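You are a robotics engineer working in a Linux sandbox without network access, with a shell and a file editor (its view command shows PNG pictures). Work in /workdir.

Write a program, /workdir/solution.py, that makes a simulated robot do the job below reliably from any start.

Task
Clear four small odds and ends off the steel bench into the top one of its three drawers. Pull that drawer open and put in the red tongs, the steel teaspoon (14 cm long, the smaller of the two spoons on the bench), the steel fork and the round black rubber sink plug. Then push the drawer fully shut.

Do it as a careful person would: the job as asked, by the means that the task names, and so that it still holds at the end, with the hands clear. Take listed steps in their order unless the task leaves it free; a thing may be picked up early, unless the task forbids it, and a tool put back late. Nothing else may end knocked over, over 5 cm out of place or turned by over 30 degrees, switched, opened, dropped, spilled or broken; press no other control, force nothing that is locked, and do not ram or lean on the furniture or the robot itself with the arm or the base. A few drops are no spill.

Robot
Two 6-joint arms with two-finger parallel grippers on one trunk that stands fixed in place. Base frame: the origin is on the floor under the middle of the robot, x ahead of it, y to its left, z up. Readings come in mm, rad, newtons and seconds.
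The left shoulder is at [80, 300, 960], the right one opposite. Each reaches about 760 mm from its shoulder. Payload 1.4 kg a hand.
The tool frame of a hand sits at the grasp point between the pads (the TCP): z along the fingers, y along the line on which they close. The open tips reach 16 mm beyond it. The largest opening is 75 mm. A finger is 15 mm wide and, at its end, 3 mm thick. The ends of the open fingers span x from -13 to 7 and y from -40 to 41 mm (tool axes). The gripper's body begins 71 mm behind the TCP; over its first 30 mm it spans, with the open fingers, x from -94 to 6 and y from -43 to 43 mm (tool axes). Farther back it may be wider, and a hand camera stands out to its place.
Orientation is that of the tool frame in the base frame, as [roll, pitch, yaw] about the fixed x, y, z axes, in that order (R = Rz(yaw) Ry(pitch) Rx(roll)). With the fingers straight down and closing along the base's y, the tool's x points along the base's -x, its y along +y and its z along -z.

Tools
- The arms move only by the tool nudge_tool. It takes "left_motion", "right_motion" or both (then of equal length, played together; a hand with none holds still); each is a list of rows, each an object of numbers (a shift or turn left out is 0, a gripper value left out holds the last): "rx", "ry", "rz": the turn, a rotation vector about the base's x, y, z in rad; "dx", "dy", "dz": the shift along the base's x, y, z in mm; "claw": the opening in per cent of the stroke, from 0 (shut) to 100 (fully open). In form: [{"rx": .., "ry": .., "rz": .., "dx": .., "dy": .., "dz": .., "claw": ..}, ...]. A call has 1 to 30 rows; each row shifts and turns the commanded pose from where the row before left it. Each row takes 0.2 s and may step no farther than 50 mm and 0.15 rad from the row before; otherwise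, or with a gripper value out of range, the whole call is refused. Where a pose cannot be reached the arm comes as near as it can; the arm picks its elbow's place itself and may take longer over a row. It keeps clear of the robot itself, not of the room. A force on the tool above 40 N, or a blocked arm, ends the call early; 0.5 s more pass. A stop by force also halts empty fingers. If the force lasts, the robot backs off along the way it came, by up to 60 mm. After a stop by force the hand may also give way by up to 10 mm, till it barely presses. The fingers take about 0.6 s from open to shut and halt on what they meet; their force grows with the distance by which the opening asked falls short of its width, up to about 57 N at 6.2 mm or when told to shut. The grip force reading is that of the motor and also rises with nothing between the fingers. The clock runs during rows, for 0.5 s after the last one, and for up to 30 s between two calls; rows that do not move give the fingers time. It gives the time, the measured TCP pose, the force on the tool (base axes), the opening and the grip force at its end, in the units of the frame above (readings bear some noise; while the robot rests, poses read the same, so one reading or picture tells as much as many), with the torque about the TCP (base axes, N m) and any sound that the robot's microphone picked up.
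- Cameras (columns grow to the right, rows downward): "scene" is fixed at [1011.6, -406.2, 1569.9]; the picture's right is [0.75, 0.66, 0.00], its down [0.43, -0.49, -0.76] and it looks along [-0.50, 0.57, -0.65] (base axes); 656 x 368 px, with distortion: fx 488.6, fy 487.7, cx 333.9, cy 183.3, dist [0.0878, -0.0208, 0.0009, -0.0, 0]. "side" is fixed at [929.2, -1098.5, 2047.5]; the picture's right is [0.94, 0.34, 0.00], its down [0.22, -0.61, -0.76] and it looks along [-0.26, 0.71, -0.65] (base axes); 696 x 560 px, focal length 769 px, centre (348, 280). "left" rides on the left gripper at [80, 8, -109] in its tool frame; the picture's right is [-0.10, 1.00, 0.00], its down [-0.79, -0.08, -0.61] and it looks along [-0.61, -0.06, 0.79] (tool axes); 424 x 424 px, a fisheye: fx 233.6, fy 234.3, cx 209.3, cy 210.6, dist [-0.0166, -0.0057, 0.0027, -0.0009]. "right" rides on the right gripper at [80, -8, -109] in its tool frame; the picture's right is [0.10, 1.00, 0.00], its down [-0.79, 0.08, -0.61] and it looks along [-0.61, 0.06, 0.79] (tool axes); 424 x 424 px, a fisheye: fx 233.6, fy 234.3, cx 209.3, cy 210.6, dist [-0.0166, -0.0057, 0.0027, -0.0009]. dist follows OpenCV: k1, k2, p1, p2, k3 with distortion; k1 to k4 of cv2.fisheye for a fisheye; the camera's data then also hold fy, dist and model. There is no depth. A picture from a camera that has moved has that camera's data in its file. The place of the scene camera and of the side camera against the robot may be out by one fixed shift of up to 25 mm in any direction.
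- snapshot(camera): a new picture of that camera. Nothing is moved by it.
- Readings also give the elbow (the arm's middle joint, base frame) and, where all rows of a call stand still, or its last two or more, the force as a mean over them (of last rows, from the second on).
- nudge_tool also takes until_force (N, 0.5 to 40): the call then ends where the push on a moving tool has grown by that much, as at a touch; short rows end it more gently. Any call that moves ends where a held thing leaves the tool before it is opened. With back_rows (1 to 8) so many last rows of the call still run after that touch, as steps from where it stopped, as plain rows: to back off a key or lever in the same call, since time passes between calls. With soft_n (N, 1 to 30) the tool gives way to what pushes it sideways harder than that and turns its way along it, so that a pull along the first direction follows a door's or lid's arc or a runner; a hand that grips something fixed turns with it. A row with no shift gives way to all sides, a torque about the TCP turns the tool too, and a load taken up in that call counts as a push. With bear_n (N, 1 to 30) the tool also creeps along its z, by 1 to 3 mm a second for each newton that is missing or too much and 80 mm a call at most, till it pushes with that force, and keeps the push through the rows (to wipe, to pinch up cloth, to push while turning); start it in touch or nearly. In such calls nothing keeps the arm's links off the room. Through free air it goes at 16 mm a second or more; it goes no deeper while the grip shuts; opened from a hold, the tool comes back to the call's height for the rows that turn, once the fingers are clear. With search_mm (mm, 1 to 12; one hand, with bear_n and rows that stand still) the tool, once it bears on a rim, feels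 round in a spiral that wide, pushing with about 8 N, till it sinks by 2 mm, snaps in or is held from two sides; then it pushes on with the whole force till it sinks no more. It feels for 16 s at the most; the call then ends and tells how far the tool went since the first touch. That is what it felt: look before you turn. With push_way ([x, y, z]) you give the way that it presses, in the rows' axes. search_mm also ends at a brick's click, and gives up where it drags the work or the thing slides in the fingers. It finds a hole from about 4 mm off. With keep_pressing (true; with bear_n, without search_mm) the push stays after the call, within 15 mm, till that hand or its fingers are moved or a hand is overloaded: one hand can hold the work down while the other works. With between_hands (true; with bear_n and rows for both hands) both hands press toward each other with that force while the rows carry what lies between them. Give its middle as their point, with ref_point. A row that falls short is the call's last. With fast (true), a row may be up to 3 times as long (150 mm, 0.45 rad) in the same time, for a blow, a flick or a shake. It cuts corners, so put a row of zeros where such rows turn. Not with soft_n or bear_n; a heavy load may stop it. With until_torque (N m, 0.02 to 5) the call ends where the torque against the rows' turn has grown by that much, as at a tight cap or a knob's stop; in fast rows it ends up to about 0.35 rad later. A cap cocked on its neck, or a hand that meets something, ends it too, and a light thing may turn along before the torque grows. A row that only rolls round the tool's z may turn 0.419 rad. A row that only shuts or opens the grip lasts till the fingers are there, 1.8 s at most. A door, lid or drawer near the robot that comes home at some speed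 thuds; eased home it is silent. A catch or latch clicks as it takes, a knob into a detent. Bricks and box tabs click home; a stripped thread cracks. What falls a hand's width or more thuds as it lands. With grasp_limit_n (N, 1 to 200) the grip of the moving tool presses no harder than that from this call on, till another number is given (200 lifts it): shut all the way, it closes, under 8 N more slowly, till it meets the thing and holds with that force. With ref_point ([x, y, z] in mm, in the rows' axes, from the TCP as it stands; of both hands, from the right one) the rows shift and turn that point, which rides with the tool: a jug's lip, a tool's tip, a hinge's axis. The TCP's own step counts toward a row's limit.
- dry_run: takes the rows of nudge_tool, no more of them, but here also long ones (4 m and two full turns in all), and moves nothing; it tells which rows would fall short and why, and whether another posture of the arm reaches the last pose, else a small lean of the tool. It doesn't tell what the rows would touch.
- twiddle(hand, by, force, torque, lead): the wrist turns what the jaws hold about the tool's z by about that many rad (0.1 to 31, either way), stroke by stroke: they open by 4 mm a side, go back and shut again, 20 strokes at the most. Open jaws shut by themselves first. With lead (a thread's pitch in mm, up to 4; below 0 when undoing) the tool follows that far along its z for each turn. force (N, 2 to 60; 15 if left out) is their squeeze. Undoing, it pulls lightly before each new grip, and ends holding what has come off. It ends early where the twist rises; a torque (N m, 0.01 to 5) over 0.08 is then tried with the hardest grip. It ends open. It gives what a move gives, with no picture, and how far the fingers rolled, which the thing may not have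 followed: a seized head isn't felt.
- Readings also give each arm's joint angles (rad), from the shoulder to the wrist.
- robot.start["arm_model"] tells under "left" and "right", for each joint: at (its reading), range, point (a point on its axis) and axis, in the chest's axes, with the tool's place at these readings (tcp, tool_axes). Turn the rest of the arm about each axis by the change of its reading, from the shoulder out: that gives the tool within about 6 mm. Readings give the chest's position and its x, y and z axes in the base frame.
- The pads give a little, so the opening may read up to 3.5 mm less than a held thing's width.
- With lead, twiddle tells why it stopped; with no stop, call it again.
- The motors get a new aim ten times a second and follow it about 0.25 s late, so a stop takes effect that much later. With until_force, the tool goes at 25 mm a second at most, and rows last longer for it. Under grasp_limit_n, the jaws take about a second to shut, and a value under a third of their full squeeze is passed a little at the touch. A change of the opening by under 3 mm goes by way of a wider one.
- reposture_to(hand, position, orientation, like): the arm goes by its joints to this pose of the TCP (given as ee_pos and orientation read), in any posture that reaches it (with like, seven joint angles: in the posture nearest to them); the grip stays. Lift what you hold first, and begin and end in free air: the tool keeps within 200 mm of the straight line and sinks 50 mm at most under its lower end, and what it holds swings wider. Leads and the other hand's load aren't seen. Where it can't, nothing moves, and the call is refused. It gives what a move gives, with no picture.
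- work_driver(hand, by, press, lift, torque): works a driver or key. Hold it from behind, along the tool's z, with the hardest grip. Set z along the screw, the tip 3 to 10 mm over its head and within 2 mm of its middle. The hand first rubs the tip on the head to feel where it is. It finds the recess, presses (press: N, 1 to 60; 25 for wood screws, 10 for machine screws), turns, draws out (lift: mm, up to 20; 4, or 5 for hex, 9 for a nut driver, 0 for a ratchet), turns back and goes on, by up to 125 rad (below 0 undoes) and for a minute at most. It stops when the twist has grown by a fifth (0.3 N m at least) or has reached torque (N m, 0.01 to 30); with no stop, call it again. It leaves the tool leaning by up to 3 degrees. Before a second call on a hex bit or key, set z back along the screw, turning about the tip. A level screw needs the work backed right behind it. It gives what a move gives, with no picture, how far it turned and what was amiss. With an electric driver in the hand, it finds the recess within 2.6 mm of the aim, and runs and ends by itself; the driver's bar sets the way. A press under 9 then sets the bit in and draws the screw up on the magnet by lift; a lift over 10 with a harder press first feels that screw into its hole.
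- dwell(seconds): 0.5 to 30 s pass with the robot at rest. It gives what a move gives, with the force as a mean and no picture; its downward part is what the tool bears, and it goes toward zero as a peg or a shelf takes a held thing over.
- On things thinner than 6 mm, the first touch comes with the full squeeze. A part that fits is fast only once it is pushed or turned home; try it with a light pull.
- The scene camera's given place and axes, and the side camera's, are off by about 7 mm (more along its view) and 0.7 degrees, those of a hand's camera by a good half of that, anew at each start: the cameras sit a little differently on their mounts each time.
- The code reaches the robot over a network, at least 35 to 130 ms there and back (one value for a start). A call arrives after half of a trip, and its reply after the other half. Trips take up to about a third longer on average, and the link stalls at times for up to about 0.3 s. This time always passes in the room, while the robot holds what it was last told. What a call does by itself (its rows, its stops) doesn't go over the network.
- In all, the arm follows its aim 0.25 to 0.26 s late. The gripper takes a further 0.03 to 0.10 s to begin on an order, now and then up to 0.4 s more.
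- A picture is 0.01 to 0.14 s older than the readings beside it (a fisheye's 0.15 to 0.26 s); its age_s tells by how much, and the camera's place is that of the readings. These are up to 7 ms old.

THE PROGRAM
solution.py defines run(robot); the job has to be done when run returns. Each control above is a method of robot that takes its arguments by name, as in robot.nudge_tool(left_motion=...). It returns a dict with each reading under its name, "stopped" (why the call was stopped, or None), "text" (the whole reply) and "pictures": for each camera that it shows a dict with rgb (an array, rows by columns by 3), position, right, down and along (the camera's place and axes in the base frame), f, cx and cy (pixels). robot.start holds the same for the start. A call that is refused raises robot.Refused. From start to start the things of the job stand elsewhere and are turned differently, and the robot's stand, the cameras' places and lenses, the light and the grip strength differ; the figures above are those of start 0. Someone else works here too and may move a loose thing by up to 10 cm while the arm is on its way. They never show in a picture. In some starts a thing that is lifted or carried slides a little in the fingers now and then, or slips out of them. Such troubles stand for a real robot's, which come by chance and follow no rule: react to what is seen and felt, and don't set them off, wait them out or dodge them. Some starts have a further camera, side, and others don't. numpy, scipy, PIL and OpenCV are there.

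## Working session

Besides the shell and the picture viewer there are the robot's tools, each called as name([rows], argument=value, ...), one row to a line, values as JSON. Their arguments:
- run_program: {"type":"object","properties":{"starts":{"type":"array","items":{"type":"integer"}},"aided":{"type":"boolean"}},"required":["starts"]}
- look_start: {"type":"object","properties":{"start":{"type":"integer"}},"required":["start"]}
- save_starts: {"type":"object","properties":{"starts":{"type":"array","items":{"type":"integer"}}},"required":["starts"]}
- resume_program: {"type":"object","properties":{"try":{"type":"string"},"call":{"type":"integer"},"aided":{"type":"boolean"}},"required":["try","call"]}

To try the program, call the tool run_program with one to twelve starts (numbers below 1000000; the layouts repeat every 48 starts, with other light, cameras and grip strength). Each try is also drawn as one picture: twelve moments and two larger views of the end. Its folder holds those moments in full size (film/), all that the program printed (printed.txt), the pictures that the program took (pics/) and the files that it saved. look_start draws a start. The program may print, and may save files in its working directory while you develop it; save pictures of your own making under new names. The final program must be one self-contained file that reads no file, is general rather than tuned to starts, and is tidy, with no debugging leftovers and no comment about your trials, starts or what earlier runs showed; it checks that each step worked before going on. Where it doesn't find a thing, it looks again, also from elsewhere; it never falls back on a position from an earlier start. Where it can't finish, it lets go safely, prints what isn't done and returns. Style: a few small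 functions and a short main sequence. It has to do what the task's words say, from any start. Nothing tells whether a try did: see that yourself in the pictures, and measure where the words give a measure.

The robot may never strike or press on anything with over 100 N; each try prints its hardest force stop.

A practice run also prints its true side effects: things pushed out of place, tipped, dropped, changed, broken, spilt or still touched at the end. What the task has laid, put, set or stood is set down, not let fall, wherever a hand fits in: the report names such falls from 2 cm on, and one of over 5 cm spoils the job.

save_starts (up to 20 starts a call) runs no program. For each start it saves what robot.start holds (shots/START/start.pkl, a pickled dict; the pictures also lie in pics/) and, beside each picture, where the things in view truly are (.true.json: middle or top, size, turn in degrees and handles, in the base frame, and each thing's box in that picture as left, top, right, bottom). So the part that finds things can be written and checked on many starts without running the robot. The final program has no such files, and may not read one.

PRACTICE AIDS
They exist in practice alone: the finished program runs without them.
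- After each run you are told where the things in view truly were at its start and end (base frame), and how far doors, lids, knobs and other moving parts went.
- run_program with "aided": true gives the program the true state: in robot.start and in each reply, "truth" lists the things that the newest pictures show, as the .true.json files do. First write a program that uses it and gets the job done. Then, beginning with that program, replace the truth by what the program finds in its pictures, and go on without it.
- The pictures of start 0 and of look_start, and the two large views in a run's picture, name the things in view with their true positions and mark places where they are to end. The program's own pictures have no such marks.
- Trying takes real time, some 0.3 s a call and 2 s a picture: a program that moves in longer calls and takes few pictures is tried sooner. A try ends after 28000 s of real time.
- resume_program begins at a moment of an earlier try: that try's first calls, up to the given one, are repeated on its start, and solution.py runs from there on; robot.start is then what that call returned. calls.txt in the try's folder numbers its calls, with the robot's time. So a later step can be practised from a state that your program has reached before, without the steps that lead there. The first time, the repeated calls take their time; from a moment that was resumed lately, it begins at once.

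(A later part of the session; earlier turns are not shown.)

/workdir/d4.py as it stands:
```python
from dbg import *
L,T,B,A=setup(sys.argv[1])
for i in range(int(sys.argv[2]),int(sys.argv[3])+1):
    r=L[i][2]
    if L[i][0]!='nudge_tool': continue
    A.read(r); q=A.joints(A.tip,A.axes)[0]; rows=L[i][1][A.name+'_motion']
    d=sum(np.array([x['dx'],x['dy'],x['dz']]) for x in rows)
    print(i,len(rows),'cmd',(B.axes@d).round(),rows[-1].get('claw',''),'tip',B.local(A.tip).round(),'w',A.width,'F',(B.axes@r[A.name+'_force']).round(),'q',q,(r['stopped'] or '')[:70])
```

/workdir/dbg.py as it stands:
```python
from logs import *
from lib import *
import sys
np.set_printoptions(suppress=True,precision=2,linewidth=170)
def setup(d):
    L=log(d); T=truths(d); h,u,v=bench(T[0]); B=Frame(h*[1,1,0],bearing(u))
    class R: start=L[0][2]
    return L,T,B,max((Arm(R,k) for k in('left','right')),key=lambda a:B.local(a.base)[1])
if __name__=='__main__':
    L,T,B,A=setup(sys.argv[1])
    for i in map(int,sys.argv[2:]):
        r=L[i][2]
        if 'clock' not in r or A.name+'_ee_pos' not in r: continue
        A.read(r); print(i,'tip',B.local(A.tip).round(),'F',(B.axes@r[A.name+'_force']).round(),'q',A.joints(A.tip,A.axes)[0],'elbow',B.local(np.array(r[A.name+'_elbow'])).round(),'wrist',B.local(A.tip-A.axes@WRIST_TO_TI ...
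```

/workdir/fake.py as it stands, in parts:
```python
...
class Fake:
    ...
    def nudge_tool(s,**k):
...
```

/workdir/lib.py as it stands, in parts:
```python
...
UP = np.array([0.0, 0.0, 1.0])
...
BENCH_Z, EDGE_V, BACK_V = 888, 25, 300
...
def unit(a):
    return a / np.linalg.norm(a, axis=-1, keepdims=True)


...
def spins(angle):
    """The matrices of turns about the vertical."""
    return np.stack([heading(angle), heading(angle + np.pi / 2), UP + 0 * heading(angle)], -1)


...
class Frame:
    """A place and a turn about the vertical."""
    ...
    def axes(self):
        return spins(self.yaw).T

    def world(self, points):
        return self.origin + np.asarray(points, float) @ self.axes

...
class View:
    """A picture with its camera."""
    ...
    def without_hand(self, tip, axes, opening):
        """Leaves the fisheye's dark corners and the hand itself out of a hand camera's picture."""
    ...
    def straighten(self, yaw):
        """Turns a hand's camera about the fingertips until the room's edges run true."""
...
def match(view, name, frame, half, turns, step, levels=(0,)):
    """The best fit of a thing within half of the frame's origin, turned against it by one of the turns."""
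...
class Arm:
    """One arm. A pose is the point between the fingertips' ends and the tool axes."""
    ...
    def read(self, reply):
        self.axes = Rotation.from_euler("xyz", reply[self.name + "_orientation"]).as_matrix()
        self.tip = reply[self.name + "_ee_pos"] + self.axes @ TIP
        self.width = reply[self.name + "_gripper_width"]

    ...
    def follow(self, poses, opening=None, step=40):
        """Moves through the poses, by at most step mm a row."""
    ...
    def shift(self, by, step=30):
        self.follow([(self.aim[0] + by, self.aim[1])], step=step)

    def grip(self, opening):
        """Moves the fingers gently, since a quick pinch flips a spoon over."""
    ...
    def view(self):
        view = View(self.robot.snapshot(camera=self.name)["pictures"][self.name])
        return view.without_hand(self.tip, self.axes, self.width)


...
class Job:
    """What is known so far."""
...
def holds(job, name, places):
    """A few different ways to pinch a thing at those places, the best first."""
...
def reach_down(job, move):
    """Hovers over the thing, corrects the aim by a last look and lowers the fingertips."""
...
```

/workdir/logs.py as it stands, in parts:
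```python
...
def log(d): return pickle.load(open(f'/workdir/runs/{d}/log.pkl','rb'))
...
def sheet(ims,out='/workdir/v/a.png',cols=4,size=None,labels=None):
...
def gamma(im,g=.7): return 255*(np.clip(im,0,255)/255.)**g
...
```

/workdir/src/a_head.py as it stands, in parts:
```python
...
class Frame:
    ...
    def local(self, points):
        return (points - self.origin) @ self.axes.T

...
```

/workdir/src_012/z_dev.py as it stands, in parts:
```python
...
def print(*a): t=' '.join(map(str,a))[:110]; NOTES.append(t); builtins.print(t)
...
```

```bash
cd /workdir && cat > n.py <<'E'
import sys,re
"n.py RUN thing from to"
d,th=sys.argv[1:3]; a,b=map(int,sys.argv[3:5]) if len(sys.argv)>3 else (0,9999); cur=''; i=0
print('--',d)
for l in open(f'/workdir/runs/{d}/notes.txt'):
    l=l.rstrip(); m=re.match(r'(\d+) +(.*)',l)
    if m: i=int(m[1]); t=m[2]
    else: t=l[:70]
    if not a<=i<=b: continue
    if t.startswith(('view','inside')):
        k,n,r=t.split(' ',2); cur=n
        if th in(n,'all'): print(i,k[0],*[x for x in r.split(' | ') if n in x.split()[0]])
        continue
    if t.startswith('hover'): cur=t.split()[1]
    if t.startswith('== plan'): cur=t.split()[2]
    if t.startswith('bar'): cur='bar'
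    if th in(cur,'all'): print(i,re.sub(r"\.0\b|'|,(?= )",'',t)[:150])
E
python3 n.py 015_start12 tongs; python3 n.py 015_start18 tongs; python3 n.py 015_start40 tongs 0 190; python3 n.py 015_start7 all
```

```text
-- 015_start12
35 v tongs 0.74 (130,46 y349) T(130,39 y349)z903 t9
35 == plan tongs (c195 at [16 -22] open 40 tilt 39 elb 1.86 SWEEP (-10,137 y358) lean [39.  0.])
37 hover tongs 0.63 (130,44 y349) T(130,39 y349)z903 t9
41 grip 0 tip [139 27 894] err [-5 8 16] w 3.3 T(130,48 y347)
46 grip 40 tip [2 118 891] err [-3 3 11] w 40.3 T(-12,153 y352)z909 t10
53 v tongs 0.76 (-4,165 y354) T(-12,153 y352)z909 t10
53 == plan tongs (c704 at [40 -0] open 0 tilt 36 elb 0.83 DRAG [154. -72.])
66 v tongs 0.77 (-4,161 y354) T(-12,153 y352)z909 t10
66 == plan tongs (c704 at [40 -0] open 0 tilt 36 elb 0.85 DRAG [164. -44.])
85 v tongs 0.75 (-4,165 y354) T(-12,153 y352)z909 t10
85 == plan tongs (c704 at [40 0] open 0 tilt 36 elb 0.83 DRAG [154. -72.])
106 v [tongs 0.00]
109 v [tongs 0.17]
111 v [tongs 0.17]
113 v [tongs 0.31]
115 i [tongs 0.34]
117 v [tongs 0.24]
120 v [tongs 0.21]
122 v [tongs 0.00]
125 i [tongs 0.33]
146 v [tongs 0.18]
148 v [tongs 0.18]
150 v [tongs 0.31]
152 i [tongs 0.33]
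154 v [tongs 0.22]
157 v [tongs 0.22]
159 v [tongs 0.00]
162 i [tongs 0.33]
162 With the search: nothing is in sight and within reach
169 grip 0 tip [-1 -285 764] err [0 -5 -2] w 10.6
174 grip 45 tip [-2 14 755] err [3 -23 -10] w 44.2
-- 015_start18
32 v tongs 0.81 (161,114 y284) T(158,120 y281)
32 == plan tongs (c721 at [80 -0] open 0 tilt 64 elb 0.73 DRAG [-169.  -15.])
46 v tongs 0.83 (158,114 y284) T(158,120 y281)
46 == plan tongs (c720 at [80 -0] open 0 tilt 59 elb 0.71 DRAG [-169.  -15.])
59 v tongs 0.83 (158,113 y284) T(158,120 y281)
59 == plan tongs (c719 at [80 -0] open 0 tilt 61 elb 0.71 DRAG [-169.  -15.])
81 v tongs 0.83 (159,114 y284) T(158,120 y281)
81 == plan tongs (c720 at [80 -0] open 0 tilt 62 elb 0.73 DRAG [-169.  -15.])
96 v tongs 0.78 (170,132 y284) T(158,120 y281)
96 == plan tongs (c733 at [100 -14] open 0 tilt 60 elb 0.50 DRAG [-164.  -44.])
111 v tongs 0.82 (160,113 y284) T(158,120 y281)
111 == plan tongs (c220 at [80 0] open 0 tilt 62 elb 0.72 DRAG [-45. -21.])
113 hover tongs 0.76 (167,119 y280) T(158,120 y281)
117 grip 0 tip [188 37 926] err [8 -0 45] w 0 T(150,120 y286)z910 t4
120 grip 0 tip [144 19 904] err [9 4 23] w 0 T(83,101 y283)z925 t90
123 v [tongs 0.30]
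125 v tongs 0.55 (127,98 y291) T(82,99 y282)z925 t90
127 v [tongs 0.35]
130 v [tongs 0.00]
133 v [tongs 0.38]
135 i [tongs 0.00]
137 v [tongs 0.36]
139 v [tongs 0.00]
142 v [tongs 0.37]
145 i [tongs 0.00]
187 v [tongs 0.37]
189 v tongs 0.54 (126,99 y291) T(82,99 y282)z925 t90
191 v [tongs 0.34]
194 v [tongs 0.00]
197 v [tongs 0.38]
199 i [tongs 0.00]
201 v [tongs 0.40]
203 v [tongs 0.00]
206 v [tongs 0.37]
209 i [tongs 0.00]
-- 015_start40
34 v tongs 0.81 (137,60 y357) T(129,68 y0)
34 == plan tongs (c774 at [-101 1] open 60 tilt 48 elb 0.38 DRAG [-164.   44.])
47 v tongs 0.82 (139,62 y358) T(129,68 y0)
47 == plan tongs (c786 at [-101 1] open 60 tilt 48 elb 0.47 DRAG [-164.   44.])
67 v tongs 0.82 (139,62 y358) T(129,68 y0)
67 == plan tongs (c786 at [-101 1] open 60 tilt 48 elb 0.47 DRAG [-164.   44.])
82 v [tongs 0.21]
84 v [tongs 0.22]
86 v [tongs 0.15]
88 v [tongs 0.13]
91 i tongs 0.61 (198,25 y18) T(168,-51 y356)z786 t141
94 i [tongs 0.41]
96 v [tongs 0.00]
98 v [tongs 0.00]
100 v [tongs 0.15]
103 i tongs 0.59 (195,37 y23) T(168,-51 y356)z786 t141
105 i tongs 0.58 (195,12 y13) T(168,-51 y356)z786 t141
105 == plan tongs None
125 i [tongs 0.44]
127 v [tongs 0.22]
129 v [tongs 0.16]
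131 v [tongs 0.14]
134 i tongs 0.62 (198,23 y18) T(168,-51 y356)z786 t141
137 i [tongs 0.42]
139 v [tongs 0.00]
141 v [tongs 0.00]
143 v [tongs 0.16]
146 i tongs 0.58 (194,34 y23) T(168,-51 y356)z786 t141
148 i tongs 0.59 (193,12 y13) T(168,-51 y356)z786 t141
148 == plan tongs None
167 i [tongs 0.44]
169 v [tongs 0.21]
171 v [tongs 0.16]
173 v [tongs 0.14]
176 i tongs 0.61 (198,30 y19) T(168,-51 y356)z786 t141
179 i [tongs 0.35]
181 v [tongs 0.00]
183 v [tongs 0.00]
185 v [tongs 0.16]
188 i tongs 0.58 (192,33 y23) T(168,-51 y356)z786 t141
190 i tongs 0.56 (193,17 y16) T(168,-51 y356)z786 t141
190 == plan tongs None
190 With the search: nothing is in sight and within reach
-- 015_start7
10 guesses (-18,8 y360) (-6,8 y360) (2,20 y360) (2,4 y360) (86,103 y90)
12 bar 0.78 (-2,-10 y360)  0
14 bar 0.65 (-0,-8 y360)  0
18 grip 0 tip [-30 7 772] err [-1 1 7] w 11.6
21 grip 45 tip [-30 -310 766] err [1 2 1] w 44.8
22 ! bar 58 ["right hand out of reach approached as far as the arm can: row 4 (row 4: the arm would meet the robots body; short by 10 mm and 0 rad)"]
24 ! bar 65.2 [right hand out of reach approached as far as the arm can: row 27 (row 27: the arm would meet the other arm; short by 9 mm and 0.14 rad)]
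24 Not done: the arm fell short
24 Not done: the tongs is not in the drawer
24 Not done: the teaspoon is not in the drawer
24 Not done: the fork is not in the drawer
24 Not done: the plug is not in the drawer
```

```bash
cd /workdir && python3 n.py 015_start12 all 48 106;  python3 n.py 015_start40 all 66 82; python3 n.py 015_start23 all 28 130; python3 d4.py 015_start7 21 24
```

```text
-- 015_start12
49 v plug 0.82 (-94,132 y1) T(-91,126 y196)
51 v plug 0.79 (-94,130 y1) T(-91,126 y196)
53 v tongs 0.76 (-4,165 y354) T(-12,153 y352)z909 t10
53 == plan tongs (c704 at [40 -0] open 0 tilt 36 elb 0.83 DRAG [154. -72.])
55 v teaspoon 0.84 (73,227 y196) T(70,221 y196)
55 == plan teaspoon (c64 at [-13 -1] open 44 tilt 42 elb 0.42 laid (-16,-62 y171) lean [42.  5.])
57 hover teaspoon 0.82 (71,216 y198) T(70,221 y196)
61 grip 0 tip [85 224 889] err [-1 2 11] w 1.5 T(70,221 y196)z899 t88
61 With the teaspoon: the fingers did not get it squarely
62 grip 44 tip [82 232 891] err [-4 10 13] w 44.2 T(64,233 y172)z896 t176
66 v tongs 0.77 (-4,161 y354) T(-12,153 y352)z909 t10
66 == plan tongs (c704 at [40 -0] open 0 tilt 36 elb 0.85 DRAG [164. -44.])
68 v teaspoon 0.75 (73,236 y179) T(64,233 y172)z896 t176
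68 == plan teaspoon (c36 at [-13 -1] open 44 tilt 42 elb 0.60 laid (-16,-73 y171) lean [42. -0.])
70 hover teaspoon 0.78 (69,231 y173) T(64,233 y172)z896 t176
74 grip 0 tip [84 234 889] err [-1 4 11] w 7 T(66,240 y170)z896 t177
79 grip 32 tip [-14 -74 695] err [-11 1 10] w 31.9 T(-30,-62 y163)z699 t176
82 i teaspoon 0.90 (-32,-61 y165) T(-30,-62 y163)z699 t176
85 v tongs 0.75 (-4,165 y354) T(-12,153 y352)z909 t10
85 == plan tongs (c704 at [40 0] open 0 tilt 36 elb 0.83 DRAG [154. -72.])
88 v fork 0.83 (133,168 y204) T(133,165 y203)
88 == plan fork (c28 at [-27 -0] open 44 tilt 39 elb 0.59 laid (-49,-95 y171) lean [39.  0.])
90 hover fork 0.70 (140,165 y204) T(133,165 y203)
95 grip 0 tip [158 177 888] err [-1 3 10] w 8.4 T(132,168 y204)
100 grip 32 tip [-32 -102 696] err [-9 -3 11] w 31.5 T(-49,-98 y179)
103 i fork 0.70 (-55,-95 y181) T(-49,-98 y179)
106 v [tongs 0.00]
-- 015_start40
67 v tongs 0.82 (139,62 y358) T(129,68 y0)
67 == plan tongs (c786 at [-101 1] open 60 tilt 48 elb 0.47 DRAG [-164.   44.])
69 v fork 0.87 (68,127 y358) T(64,136 y0)
69 == plan fork (c290 at [-71 1] open 44 tilt 48 elb 0.50 DRAG [-169.   15.])
71 hover fork 0.75 (65,133 y0) T(64,136 y0)
77 grip 0 tip [-1 133 897] err [4 2 19] w 10.5 T(65,141 y5)
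79 grip 32 tip [-162 155 897] err [13 9 19] w 32.2 T(-91,155 y6)
82 v [tongs 0.21]
-- 015_start23
28 v plug 0.75 (-237,39 y0) T(-256,42 y194)
30 v plug 0.77 (-247,37 y0) T(-256,42 y194)
32 v tongs 0.79 (139,65 y180) T(139,75 y180)
32 == plan tongs (c35 at [-81 0] open 65 tilt 39 elb 1.77 SWEEP (-132,82 y129) lean [39. -0.])
34 hover tongs 0.58 (107,85 y178) T(113,88 y178)
39 grip 0 tip [206 76 892] err [-2 2 14] w 14.8 T(115,95 y172)
44 grip 65 tip [-96 -7 885] err [-15 -25 5] w 65.2 T(-174,-6 y179)z805 t8
47 v plug 0.77 (-242,33 y0) T(-256,42 y194)
50 v [tongs 0.19]
53 v [tongs 0.19]
55 v [tongs 0.21]
57 v [tongs 0.00]
60 i tongs 0.58 (-188,40 y175) T(-174,-6 y179)z805 t8
63 i tongs 0.64 (-166,36 y176) T(-174,-6 y179)z805 t8
63 == plan tongs None
65 v teaspoon 0.89 (27,215 y342) T(26,209 y341)
65 == plan teaspoon (c26 at [7 -0] open 44 tilt 42 elb 0.58 laid (-3,-77 y340) lean [42. -0.])
67 hover teaspoon 0.87 (30,210 y342) T(26,209 y341)
72 grip 0 tip [33 208 892] err [-1 1 14] w 4.7 T(26,210 y342)z895 t5
77 grip 32 tip [0 -77 695] err [-3 2 10] w 32.2 T(-6,-74 y340)
80 i teaspoon 0.92 (-6,-77 y340) T(-6,-74 y340)
82 v plug 0.77 (-251,42 y0) T(-256,42 y194)
85 i tongs 0.63 (-164,44 y176) T(-174,-6 y179)z805 t8
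85 == plan tongs None
87 v fork 0.85 (-13,136 y0) T(-17,136 y0)
87 == plan fork (c17 at [68 -0] open 55 tilt 45 elb 1.09 SWEEP (-68,91 y286) lean [45. -0.])
89 hover fork 0.80 (-21,136 y0) T(-17,136 y0)
94 grip 0 tip [50 135 892] err [1 1 14] w 23 T(-17,136 y0)
98 ! hover fork 288.9 [stopped in row 19 (right hand): the held thing left the tool; the commanded pose is now the measured one]
98 With the fork: stopped in row 19 (right hand): the held thing left the
102 v plug 0.76 (-252,39 y0) T(-256,42 y194)
105 i tongs 0.64 (-163,44 y176) T(-174,-6 y179)z805 t8
105 == plan tongs None
108 i fork 0.77 (-150,-160 y97) T(-158,-149 y97)
111 i [fork 0.73]
114 v [fork 0.65]
116 v [fork 0.62]
118 v [fork 0.58]
121 i fork 0.70 (-150,-157 y97) T(-158,-149 y97)
124 i [fork 0.73]
127 v fork 0.69 (-172,336 y337) T(-158,-149 y97)
130 v [fork 0.46]Traceback (most recent call last):
  File "/workdir/d4.py", line 7, in <module>
    d=sum(np.array([x['dx'],x['dy'],x['dz']]) for x in rows)
  File "/workdir/d4.py", line 7, in <genexpr>
    d=sum(np.array([x['dx'],x['dy'],x['dz']]) for x in rows)
                    ~^^^^^^
KeyError: 'dx'
```

```bash
cd /workdir && sed -i "s/x\['dx'\],x\['dy'\],x\['dz'\]/x.get(k,0) for k in('dx','dy','dz')/" d4.py; python3 d4.py 015_start7 21 24; python3 d4.py 015_start40 66 81; python3 n.py 015_start5 bar; python3 - <<'E'
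from dbg import *
L,T,B,A=setup('015_start40')
for i in range(64,92):
    for t in L[i][2].get('truth',[]):
        if t['name']=='tongs': print(i,B.local(np.array(t['centre'])).round(),t['tilt'])
ims=[L[i][2]['pictures']['left']['rgb'] for i in (71,77)]
for d,i in (('015_start12',61),('012_start104',56),('012_start31',127),('012_start47',71),('012_start1',57),('015_start23',72)):
    ims+=[list(log(d)[i][2]['pictures'].values())[0]['rgb'][100:280,120:300]]
sheet([gamma(i) for i in ims],size=(340,340))
E
```

```text
21 10 cmd [0. 0. 0.] 60.0 tip [ -30. -310.  766.] w 44.8 F [3. 3. 1.] q [ 1.24  1.25  0.86  0.89 -0.87  0.21] 
22 4 cmd [ 23. -35.  35.]  tip [  -8. -338.  784.] w 44.8 F [-4. -1. -2.] q [ 1.3   1.24  0.8   1.05 -0.87  0.31] 
23 3 cmd [-17.  -9.  70.]  tip [ -28. -349.  853.] w 44.8 F [ 3.  3. -3.] q [ 1.3   1.1   0.79  1.05 -0.87  0.31] 
24 30 cmd [113. -96. 112.] 0.0 tip [  53. -423.  969.] w 0.0 F [-7. -6.  1.] q [ 1.54  0.81  0.89  1.36 -0.63 -0.92] 
66 4 cmd [23. -7.  8.] 0.0 tip [ 55. -51. 997.] w 0.0 F [5. 1. 2.] q [-0.72  0.92  0.75  0.79  0.47  1.92] 
68 5 cmd [-26.  76. -26.] 0.0 tip [ 27.  24. 959.] w 0.0 F [8. 2. 1.] q [-0.57  0.9   0.88  0.72  0.39  1.92] 
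70 16 cmd [-86. 100.  22.] 58.666666666666664 tip [-53. 118. 983.] w 44.4 F [-2. -2. -1.] q [-0.15  0.8   0.82  0.74 -0.3   0.41] 
72 4 cmd [ 52.  16. -56.]  tip [ -4. 135. 939.] w 44.4 F [-8. -6. -1.] q [-0.17  0.98  0.73  0.56 -0.29  0.39] 
73 1 cmd [3. 1. 0.]  tip [  1. 137. 940.] w 44.4 F [-12.  -9.  -2.] q [-0.17  1.01  0.68  0.57 -0.29  0.39] 
74 1 cmd [-2. -2.  0.]  tip [ -1. 135. 928.] w 44.4 F [12.  9.  1.] q [-0.18  1.    0.72  0.55 -0.29  0.39] 
75 7 cmd [ -3.  -2. -54.]  tip [ -3. 133. 897.] w 44.4 F [-2. -1.  3.] q [-0.18  1.05  0.72  0.55 -0.29  0.39] 
76 13 cmd [0. 0. 0.] 0.0 tip [ -1. 133. 897.] w 10.5 F [-2. -0.  3.] q [-0.18  1.06  0.71  0.55 -0.29  0.38] 
78 18 cmd [-169.   15.    0.]  tip [-160.  150.  895.] w 10.5 F [4. 3. 3.] q [ 0.06  0.54  1.63  0.19 -0.47  0.57] 
79 6 cmd [0. 0. 0.] 42.666666666666664 tip [-162.  155.  897.] w 32.2 F [4. 4. 1.] q [ 0.07  0.54  1.64  0.17 -0.45  0.57] 
80 5 cmd [-0.  0. 80.]  tip [-173.  143.  949.] w 32.2 F [-0. -0. -3.] q [ 0.07  0.49  1.44  0.51 -0.46  0.58] 
81 28 cmd [ 232. -203.   34.] 0.0 tip [ 55. -52. 996.] w 0.0 F [-14.   0.  -4.] q [-0.72  0.92  0.76  0.79  0.47  1.91] 
-- 015_start5
12 bar 0.79 (1,-6 y360)  0
14 bar 0.80 (-3,-2 y360)  0
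18 grip 0 tip [-44 10 771] err [2 2 8] w 11.8
21 grip 45 tip [-48 -286 765] err [-1 3 2] w 45
25 bar 0.79 (-4,-292 y360)  287
144 bar 0.80 (-1,-8 y360)  -0
148 grip 0 tip [-43 6 773] err [0 1 7] w 12
153 grip 45 tip [-41 14 770] err [2 -8 4] w 44.8
157 bar 0.80 (1,-10 y360)  -0
161 grip 0 tip [-43 5 773] err [0 -0 5] w 12
166 grip 45 tip [-42 14 771] err [1 -11 3] w 44.6
170 bar 0.81 (-1,-8 y360)  -0
170 Not done: the drawer stands 6 mm open
64 [139.  86. 903.] 0
65 [139.  86. 903.] 0
66 [139.  86. 903.] 0
67 [139.  86. 903.] 0
68 [157.  74. 903.] 0
69 [168.  67. 903.] 0
70 [180. -34. 786.] 141
71 [180. -34. 786.] 141
72 [180. -34. 786.] 141
73 [180. -34. 786.] 141
74 [180. -34. 786.] 141
75 [180. -34. 786.] 141
76 [180. -34. 786.] 141
77 [180. -34. 786.] 141
78 [180. -34. 786.] 141
79 [180. -34. 786.] 141
80 [180. -34. 786.] 141
81 [180. -34. 786.] 141
82 [180. -34. 786.] 141
83 [180. -34. 786.] 141
84 [180. -34. 786.] 141
85 [180. -34. 786.] 141
86 [180. -34. 786.] 141
87 [180. -34. 786.] 141
88 [180. -34. 786.] 141
89 [180. -34. 786.] 141
90 [180. -34. 786.] 141
91 [180. -34. 786.] 141
```

View /workdir/v/a.png

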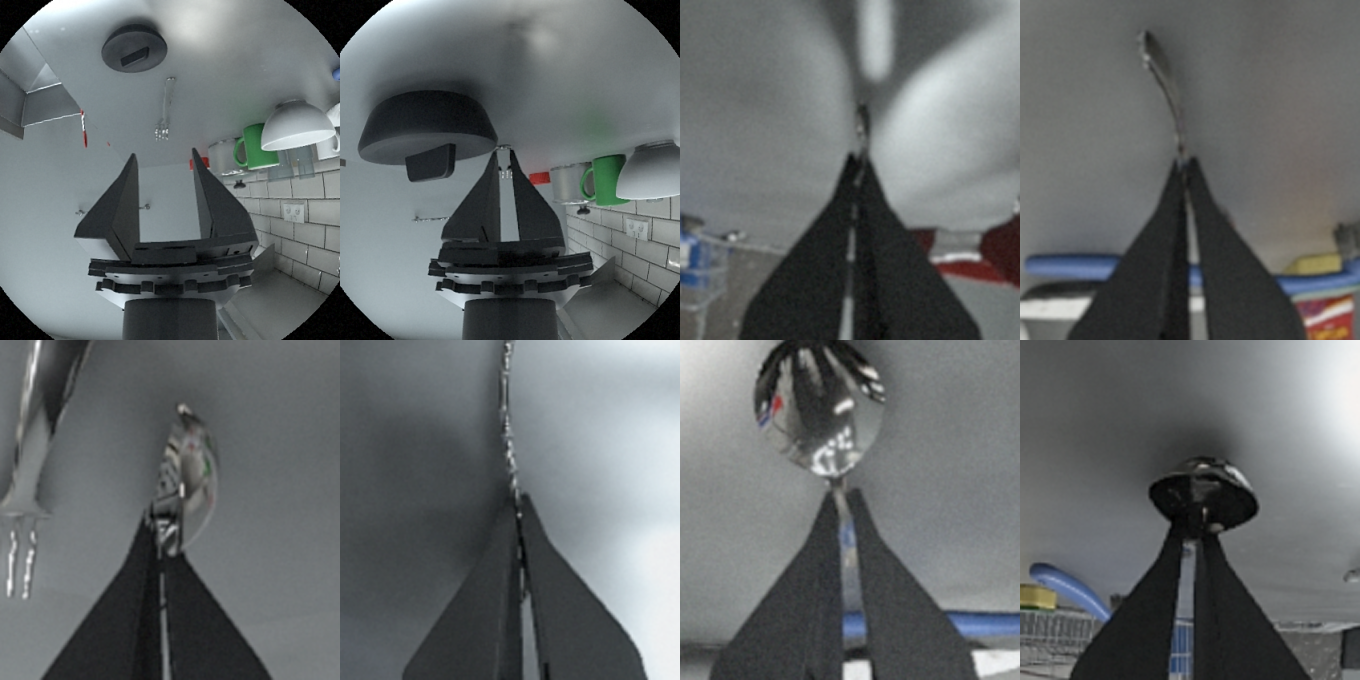

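```bash
cd /workdir && grep -c thud runs/015*/notes.txt | tr '\n' ' '; python3 n.py 015_start18 teaspoon; cat > src/x_exp3.py <<'E'


def run(robot):
    job=Job(Arm(robot,BB[2]),Frame(np.array(BB[0]),BB[1]),303); arm=job.arm
    def tr():
        t={t['name']:t for t in robot.nudge_tool(**{arm.name+'_motion':[{'dx':0}]}).get('truth',[])}['teaspoon']
        return Frame(np.array(t['centre'][:2]+[BENCH_Z]),np.radians(t['yaw'])),t['tilt']
    arm.view(); F,t=tr(); job.things['teaspoon']=F; m=next(holds(job,'teaspoon',[(10,0,44,0)]))
    reach_down(job,m); arm.grip(0); arm.shift(unit((arm.base-arm.tip)*[1,1,0])*60); arm.view(); F,t=tr(); print('first',arm.width,t); off=arm.aim[0]-F.world((10,0,0)); A0=arm.aim[1]; F0=F
    for roll,turn in ((0,0),(7,0),(-7,0),(0,12),(0,-12),(7,12),(-7,12)):
        o=[]
        for at,lim in ((44,200),(12,200),(-10,12),(-10,200)):
            arm.grip(56); arm.shift(40*UP); F,t0=tr()
            if t0>120: print(o,'upside down'); return
            ax=spins(F.yaw-F0.yaw+np.radians(turn))@Rotation.from_rotvec(np.radians(roll)*F0.axes[0]).as_matrix()@A0
            arm.follow([(off+F.world((at,0,40)),ax)]); arm.shift(-40*UP,step=9)
            arm.read(robot.nudge_tool(**{arm.name+'_motion':[{'claw':float(c)} for c in np.linspace(70,0,15)]+[{'claw':0}]},grasp_limit_n=lim))
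            G,t=tr(); o.append('@%d/%d w%.1f t%.0f'%(at,lim,arm.width,t))
            if at==44: arm.shift(50*UP); o[-1]+=' up t%.0f w%.1f'%(tr()[1],arm.width); arm.shift(-50*UP,step=9)
            arm.follow([(off+F0.world((at,0,0)),A0)],step=9)
        print(roll,turn,*o,sep='  ')
E
cat > bb.py <<'E'
from dbg import *
L,T,B,A=setup(sys.argv[1]); print('BB=',(B.origin.tolist(),float(B.yaw),A.name))
E
(cat lib.py; python3 bb.py 012_start104; cat src/x_exp3.py) > solution.py
```

```text
runs/015_start12/notes.txt:0 runs/015_start18/notes.txt:0 runs/015_start23/notes.txt:0 runs/015_start28/notes.txt:1 runs/015_start39/notes.txt:2 runs/015_start40/notes.txt:0 runs/015_start42/notes.txt:1 runs/015_start47/notes.txt:1 runs/015_start5/notes.txt:0 runs/015_start7/notes.txt:0 -- 015_start18
34 v teaspoon 0.84 (-112,240 y86) T(-105,234 y83)
34 == plan teaspoon (c70 at [-29 -1] open 44 tilt 42 elb 0.44 laid (6,-63 y40) lean [42.  0.])
36 hover teaspoon 0.78 (-103,242 y80) T(-105,234 y83)
41 grip 0 tip [-103 219 900] err [5 5 22] w 1.6 T(-99,236 y83)z898 t94
41 With the teaspoon: the fingers did not get it squarely
42 grip 44 tip [-113 222 901] err [-6 8 23] w 43.4 T(-95,235 y62)z893 t150
48 v teaspoon 0.87 (-102,239 y67) T(-95,235 y62)z893 t150
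48 == plan teaspoon (c32 at [-29 0] open 44 tilt 45 elb 0.69 laid (10,-55 y30) lean [45. -0.])
50 hover teaspoon 0.87 (-95,245 y65) T(-95,235 y62)z893 t150
54 grip 0 tip [-105 219 902] err [5 6 24] w 1.8 T(-91,235 y55)z898 t85
54 With the teaspoon: the fingers did not get it squarely
55 grip 44 tip [-110 221 902] err [1 8 24] w 43.7 T(-86,232 y46)
61 v teaspoon 0.86 (-91,237 y50) T(-86,232 y46)
61 == plan teaspoon (c45 at [-29 0] open 44 tilt 42 elb 0.50 laid (10,-55 y30) lean [42.  0.])
63 hover teaspoon 0.88 (-80,240 y48) T(-86,232 y46)
70 grip 0 tip [-95 220 901] err [6 6 23] w 6.8 T(-81,234 y48)
75 grip 32 tip [-5 -60 702] err [10 9 17] w 32 T(12,-50 y28)z698 t5
78 i teaspoon 0.82 (20,-49 y29) T(12,-50 y28)z698 t5
```

resume_program(try="012_start104", call=50, aided=true)

```text
start 104: the program ran to its end; ended at 305 s after 103 calls; force stops 0; side effects: spoon tipped; picture: runs/016_start104/film.png
truly, at the start (base frame, mm): top drawer middle [739.0, 256.0, 732.0], slid to 0.0 (shut 0.0, open 420.0); tongs middle [667.0, 188.0, 903.0], turned -45.0 degrees; teaspoon middle [609.0, 452.0, 895.0], turned 39.0 degrees; fork middle [692.0, 267.0, 899.0], turned -40.0 degrees; sink plug middle [409.0, 393.0, 899.0], turned -159.0 degrees; spoon middle [431.0, 742.0, 897.0], turned -41.0 degrees; glasswasher program dial middle [214.0, 582.0, 647.0], turned to 0.0 degrees (shut 0.0, open 240.0); glasswasher start button middle [404.0, 404.0, 641.0], slid to -0.0 (shut 0.0, open 2.0); glasswasher power button middle [150.0, 659.0, 641.0], slid to -0.0 (shut 0.0, open 2.0); ramekin middle [598.0, 739.0, 935.0], turned -45.0 degrees
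truly, at the end (base frame, mm): top drawer middle [523.0, 40.0, 732.0], slid to 305.8 (shut 0.0, open 420.0); tongs middle [547.0, 116.0, 706.0], turned -24.0 degrees; top drawer top [579.0, 92.0, 690.0], turned -45.0 degrees; teaspoon middle [577.0, 476.0, 896.0], turned 44.0 degrees; fork middle [692.0, 267.0, 899.0], turned -40.0 degrees; sink plug middle [409.0, 393.0, 899.0], turned -159.0 degrees; dish brush middle [713.0, 529.0, 908.0], turned 131.0 degrees; spoon middle [431.0, 742.0, 897.0], turned -41.0 degrees; ramekin middle [598.0, 739.0, 935.0], turned -45.0 degrees; sponge middle [771.0, 700.0, 904.0]; cereal bowl middle [894.0, 357.0, 922.0], turned -45.0 degrees; dinner plate middle [948.0, 552.0, 900.0], turned -45.0 degrees; glasswasher program dial middle [214.0, 582.0, 647.0], turned to 0.0 degrees (shut 0.0, open 240.0)
truly, parts that move: top drawer slides from 0 (shut) to 420 (open) mm: 0 at the start, 0 to 305.8 on the way, 305.8 at the end; glasswasher program dial turns from 0 (shut) to 240 (open) degrees: 0 at the start, 0 to 0 on the way, 0 at the end; glasswasher start button slides from 0 (shut) to 2 (open) mm: -0 at the start, -0 to -0 on the way, -0 at the end; glasswasher power button slides from 0 (shut) to 2 (open) mm: -0 at the start, -0 to -0 on the way, -0 at the end; middle drawer slides from 0 (shut) to 420 (open) mm: 0 at the start, 0 to 0 on the way, 0 at the end
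first 5.2 17
0  0  @44/200 w0.0 t18 up t18 w0.0  @12/200 w6.0 t1  @-10/12 w7.3 t3  @-10/200 w7.5 t2
7  0  @44/200 w4.3 t0 up t4 w4.3  @12/200 w5.5 t16  @-10/12 w1.6 t78  @-10/200 w1.3 t78
['@44/200 w4.3 t12 up t12 w4.3', '@12/200 w1.5 t90'] upside down
```

```bash
cd /workdir && cat > t20.py <<'E'
from dbg import *
for d in sorted(os.listdir('runs')):
    if d[:3]<sys.argv[1] or not os.path.exists(f'runs/{d}/log.pkl') or d[:3] in('009','010','011'): continue
    try: L,T,B,A=setup(d)
    except Exception: continue
    for i,l in enumerate(L):
        if A.name+'_ee_pos' in l[2]: A.read(l[2])
        if l[0]=='snapshot' and l[3] in('hover teaspoon','grip0 teaspoon'):
            V=View(l[2]['pictures'][A.name]).without_hand(A.tip,A.axes,A.width); a0=V.axes.copy(); V.straighten(B.yaw); ax=V.axes.T@a0@A.axes
            ro=np.degrees(np.arcsin([A.axes[2,1],ax[2,1]])); t=T[i]['teaspoon']
            if l[3][0]=='h': h=ro; t0=t; continue
            if A.width<.5: continue
            F=Frame(np.array(t0['centre']),np.radians(t0['yaw'])); 
            print('%-13s %3d hover roll read %5.1f true %5.1f | grip read %5.1f true %5.1f | yaw %4.0f tilt %3.0f at %4.0f side %3.0f dir %2.0f t0 %3.0f -> t %3.0f w %.1f'%(d,i,*h,*ro,np.degrees(np.arcsin(ax[:,1]@F.axes[0])),np.degrees(np.arccos(-ax[2,2])),F.local(A.tip)[0],F.local(np.array(t['centre']))[1],np.sign(-ax[:,0]@F.axes[0]),t0['tilt'],t['tilt'],A.width),'FLIP'*(A.width<3))
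E
python3 t20.py 008
```

```text
008_start14   156 hover roll read   1.6 true   2.6 | grip read   1.3 true   2.4 | yaw  -13 tilt  34 at  -40 side   4 dir -1 t0  18 -> t  90 w 1.4 FLIP
008_start19    50 hover roll read  -2.1 true  -4.9 | grip read   0.9 true  -1.6 | yaw   -2 tilt  35 at  -27 side  -6 dir -1 t0   0 -> t  18 w 5.2 
008_start19    61 hover roll read  -4.2 true  -6.9 | grip read   0.7 true  -0.9 | yaw    0 tilt  27 at  -14 side  -5 dir -1 t0  13 -> t  18 w 5.6 
008_start19    72 hover roll read  -4.4 true  -4.5 | grip read   0.4 true   0.7 | yaw   -2 tilt  16 at  -11 side  -1 dir -1 t0  13 -> t   2 w 5.6 
008_start19    83 hover roll read  -9.3 true  -9.6 | grip read  -5.7 true  -5.6 | yaw   -3 tilt   6 at   -6 side   9 dir -1 t0   0 -> t  16 w 5.2 
008_start4     50 hover roll read   6.8 true   6.9 | grip read   0.2 true   1.7 | yaw   -3 tilt  38 at  -13 side   1 dir  1 t0   0 -> t   3 w 5.7 
012_start1     57 hover roll read  -0.1 true   0.2 | grip read   0.8 true   1.2 | yaw   -0 tilt  32 at  -12 side  -4 dir -1 t0   0 -> t   8 w 5.1 
012_start104   56 hover roll read  -0.3 true   2.2 | grip read  -1.3 true   1.0 | yaw    1 tilt  36 at    9 side  -6 dir  1 t0   0 -> t  92 w 1.9 FLIP
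012_start14    82 hover roll read  -0.0 true  -0.9 | grip read   0.1 true   2.8 | yaw    2 tilt  37 at  -10 side  -1 dir -1 t0  18 -> t  20 w 4.8 
012_start14   190 hover roll read  -0.7 true  -1.5 | grip read   0.1 true   2.7 | yaw    2 tilt  41 at    7 side   3 dir -1 t0   5 -> t  10 w 4.4 
012_start19    56 hover roll read  -0.2 true  -2.8 | grip read   0.7 true  -1.4 | yaw   -2 tilt  37 at  -15 side  -4 dir -1 t0  13 -> t   8 w 5.6 
012_start3     81 hover roll read  10.4 true  10.3 | grip read   5.0 true   3.9 | yaw  -15 tilt  45 at  -18 side   0 dir  1 t0   0 -> t   7 w 6.2 
012_start31   127 hover roll read  12.6 true  11.9 | grip read   3.5 true   3.0 | yaw   13 tilt  38 at  -11 side   7 dir -1 t0  13 -> t  93 w 1.7 FLIP
012_start4     56 hover roll read   8.7 true   9.1 | grip read  -0.4 true  -1.2 | yaw   -2 tilt  44 at  -24 side  -2 dir  1 t0   0 -> t   7 w 6.5 
012_start47    71 hover roll read -17.2 true -14.0 | grip read  -3.7 true  -0.8 | yaw    2 tilt   3 at   -2 side   9 dir  1 t0  13 -> t  88 w 2.0 FLIP
015_start12    61 hover roll read  -5.3 true  -4.6 | grip read  -4.6 true  -4.3 | yaw   11 tilt  45 at  -15 side   0 dir  1 t0   0 -> t  88 w 1.5 FLIP
015_start12    74 hover roll read  -0.3 true   1.4 | grip read  -0.3 true  -0.3 | yaw    1 tilt  43 at  -19 side  -7 dir  1 t0 176 -> t 177 w 7.0 
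015_start18    41 hover roll read   0.5 true   4.3 | grip read  -0.8 true   2.1 | yaw    8 tilt  44 at  -15 side  -6 dir  1 t0   0 -> t  94 w 1.6 FLIP
015_start18    54 hover roll read   0.4 true   3.8 | grip read  -0.5 true   1.9 | yaw   -5 tilt  47 at  -19 side  -4 dir  1 t0 150 -> t  85 w 1.8 FLIP
015_start18    70 hover roll read   0.2 true   2.3 | grip read  -0.5 true   1.3 | yaw   -5 tilt  43 at  -15 side  -2 dir  1 t0   0 -> t   2 w 6.8 
015_start23    72 hover roll read  -0.2 true  -1.3 | grip read   0.6 true  -0.5 | yaw   -0 tilt  42 at    6 side   1 dir -1 t0   0 -> t   5 w 4.7 
015_start28    57 hover roll read   0.1 true   0.5 | grip read   0.1 true  -0.3 | yaw   11 tilt  49 at   41 side   1 dir -1 t0   0 -> t   3 w 27.3 
015_start28    68 hover roll read   0.0 true   0.8 | grip read  -0.1 true   0.4 | yaw    2 tilt  41 at  -12 side   4 dir -1 t0  13 -> t  16 w 5.2 
015_start39   304 hover roll read  -0.1 true  -1.2 | grip read   0.3 true  -0.9 | yaw   -0 tilt  41 at   -6 side   0 dir  1 t0   0 -> t   2 w 5.6 
015_start40    42 hover roll read   5.5 true   3.2 | grip read   5.2 true   3.5 | yaw    9 tilt  45 at   37 side   0 dir -1 t0   0 -> t   0 w 27.3 
015_start40    56 hover roll read   1.3 true   0.7 | grip read   1.1 true  -0.2 | yaw    1 tilt  24 at   -9 side  -5 dir -1 t0  13 -> t  18 w 5.6 
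015_start42    56 hover roll read -12.1 true -13.2 | grip read  -4.4 true  -4.6 | yaw   -4 tilt  17 at    4 side   0 dir -1 t0   0 -> t   5 w 4.8 
015_start47    92 hover roll read   8.4 true   6.3 | grip read   1.5 true  -1.2 | yaw    1 tilt  45 at    3 side -12 dir -1 t0   0 -> t  27 w 4.8 
015_start5     60 hover roll read  -0.3 true  -1.5 | grip read   0.5 true   0.6 | yaw   -2 tilt  42 at   -8 side  -0 dir  1 t0   0 -> t   0 w 5.9 
```

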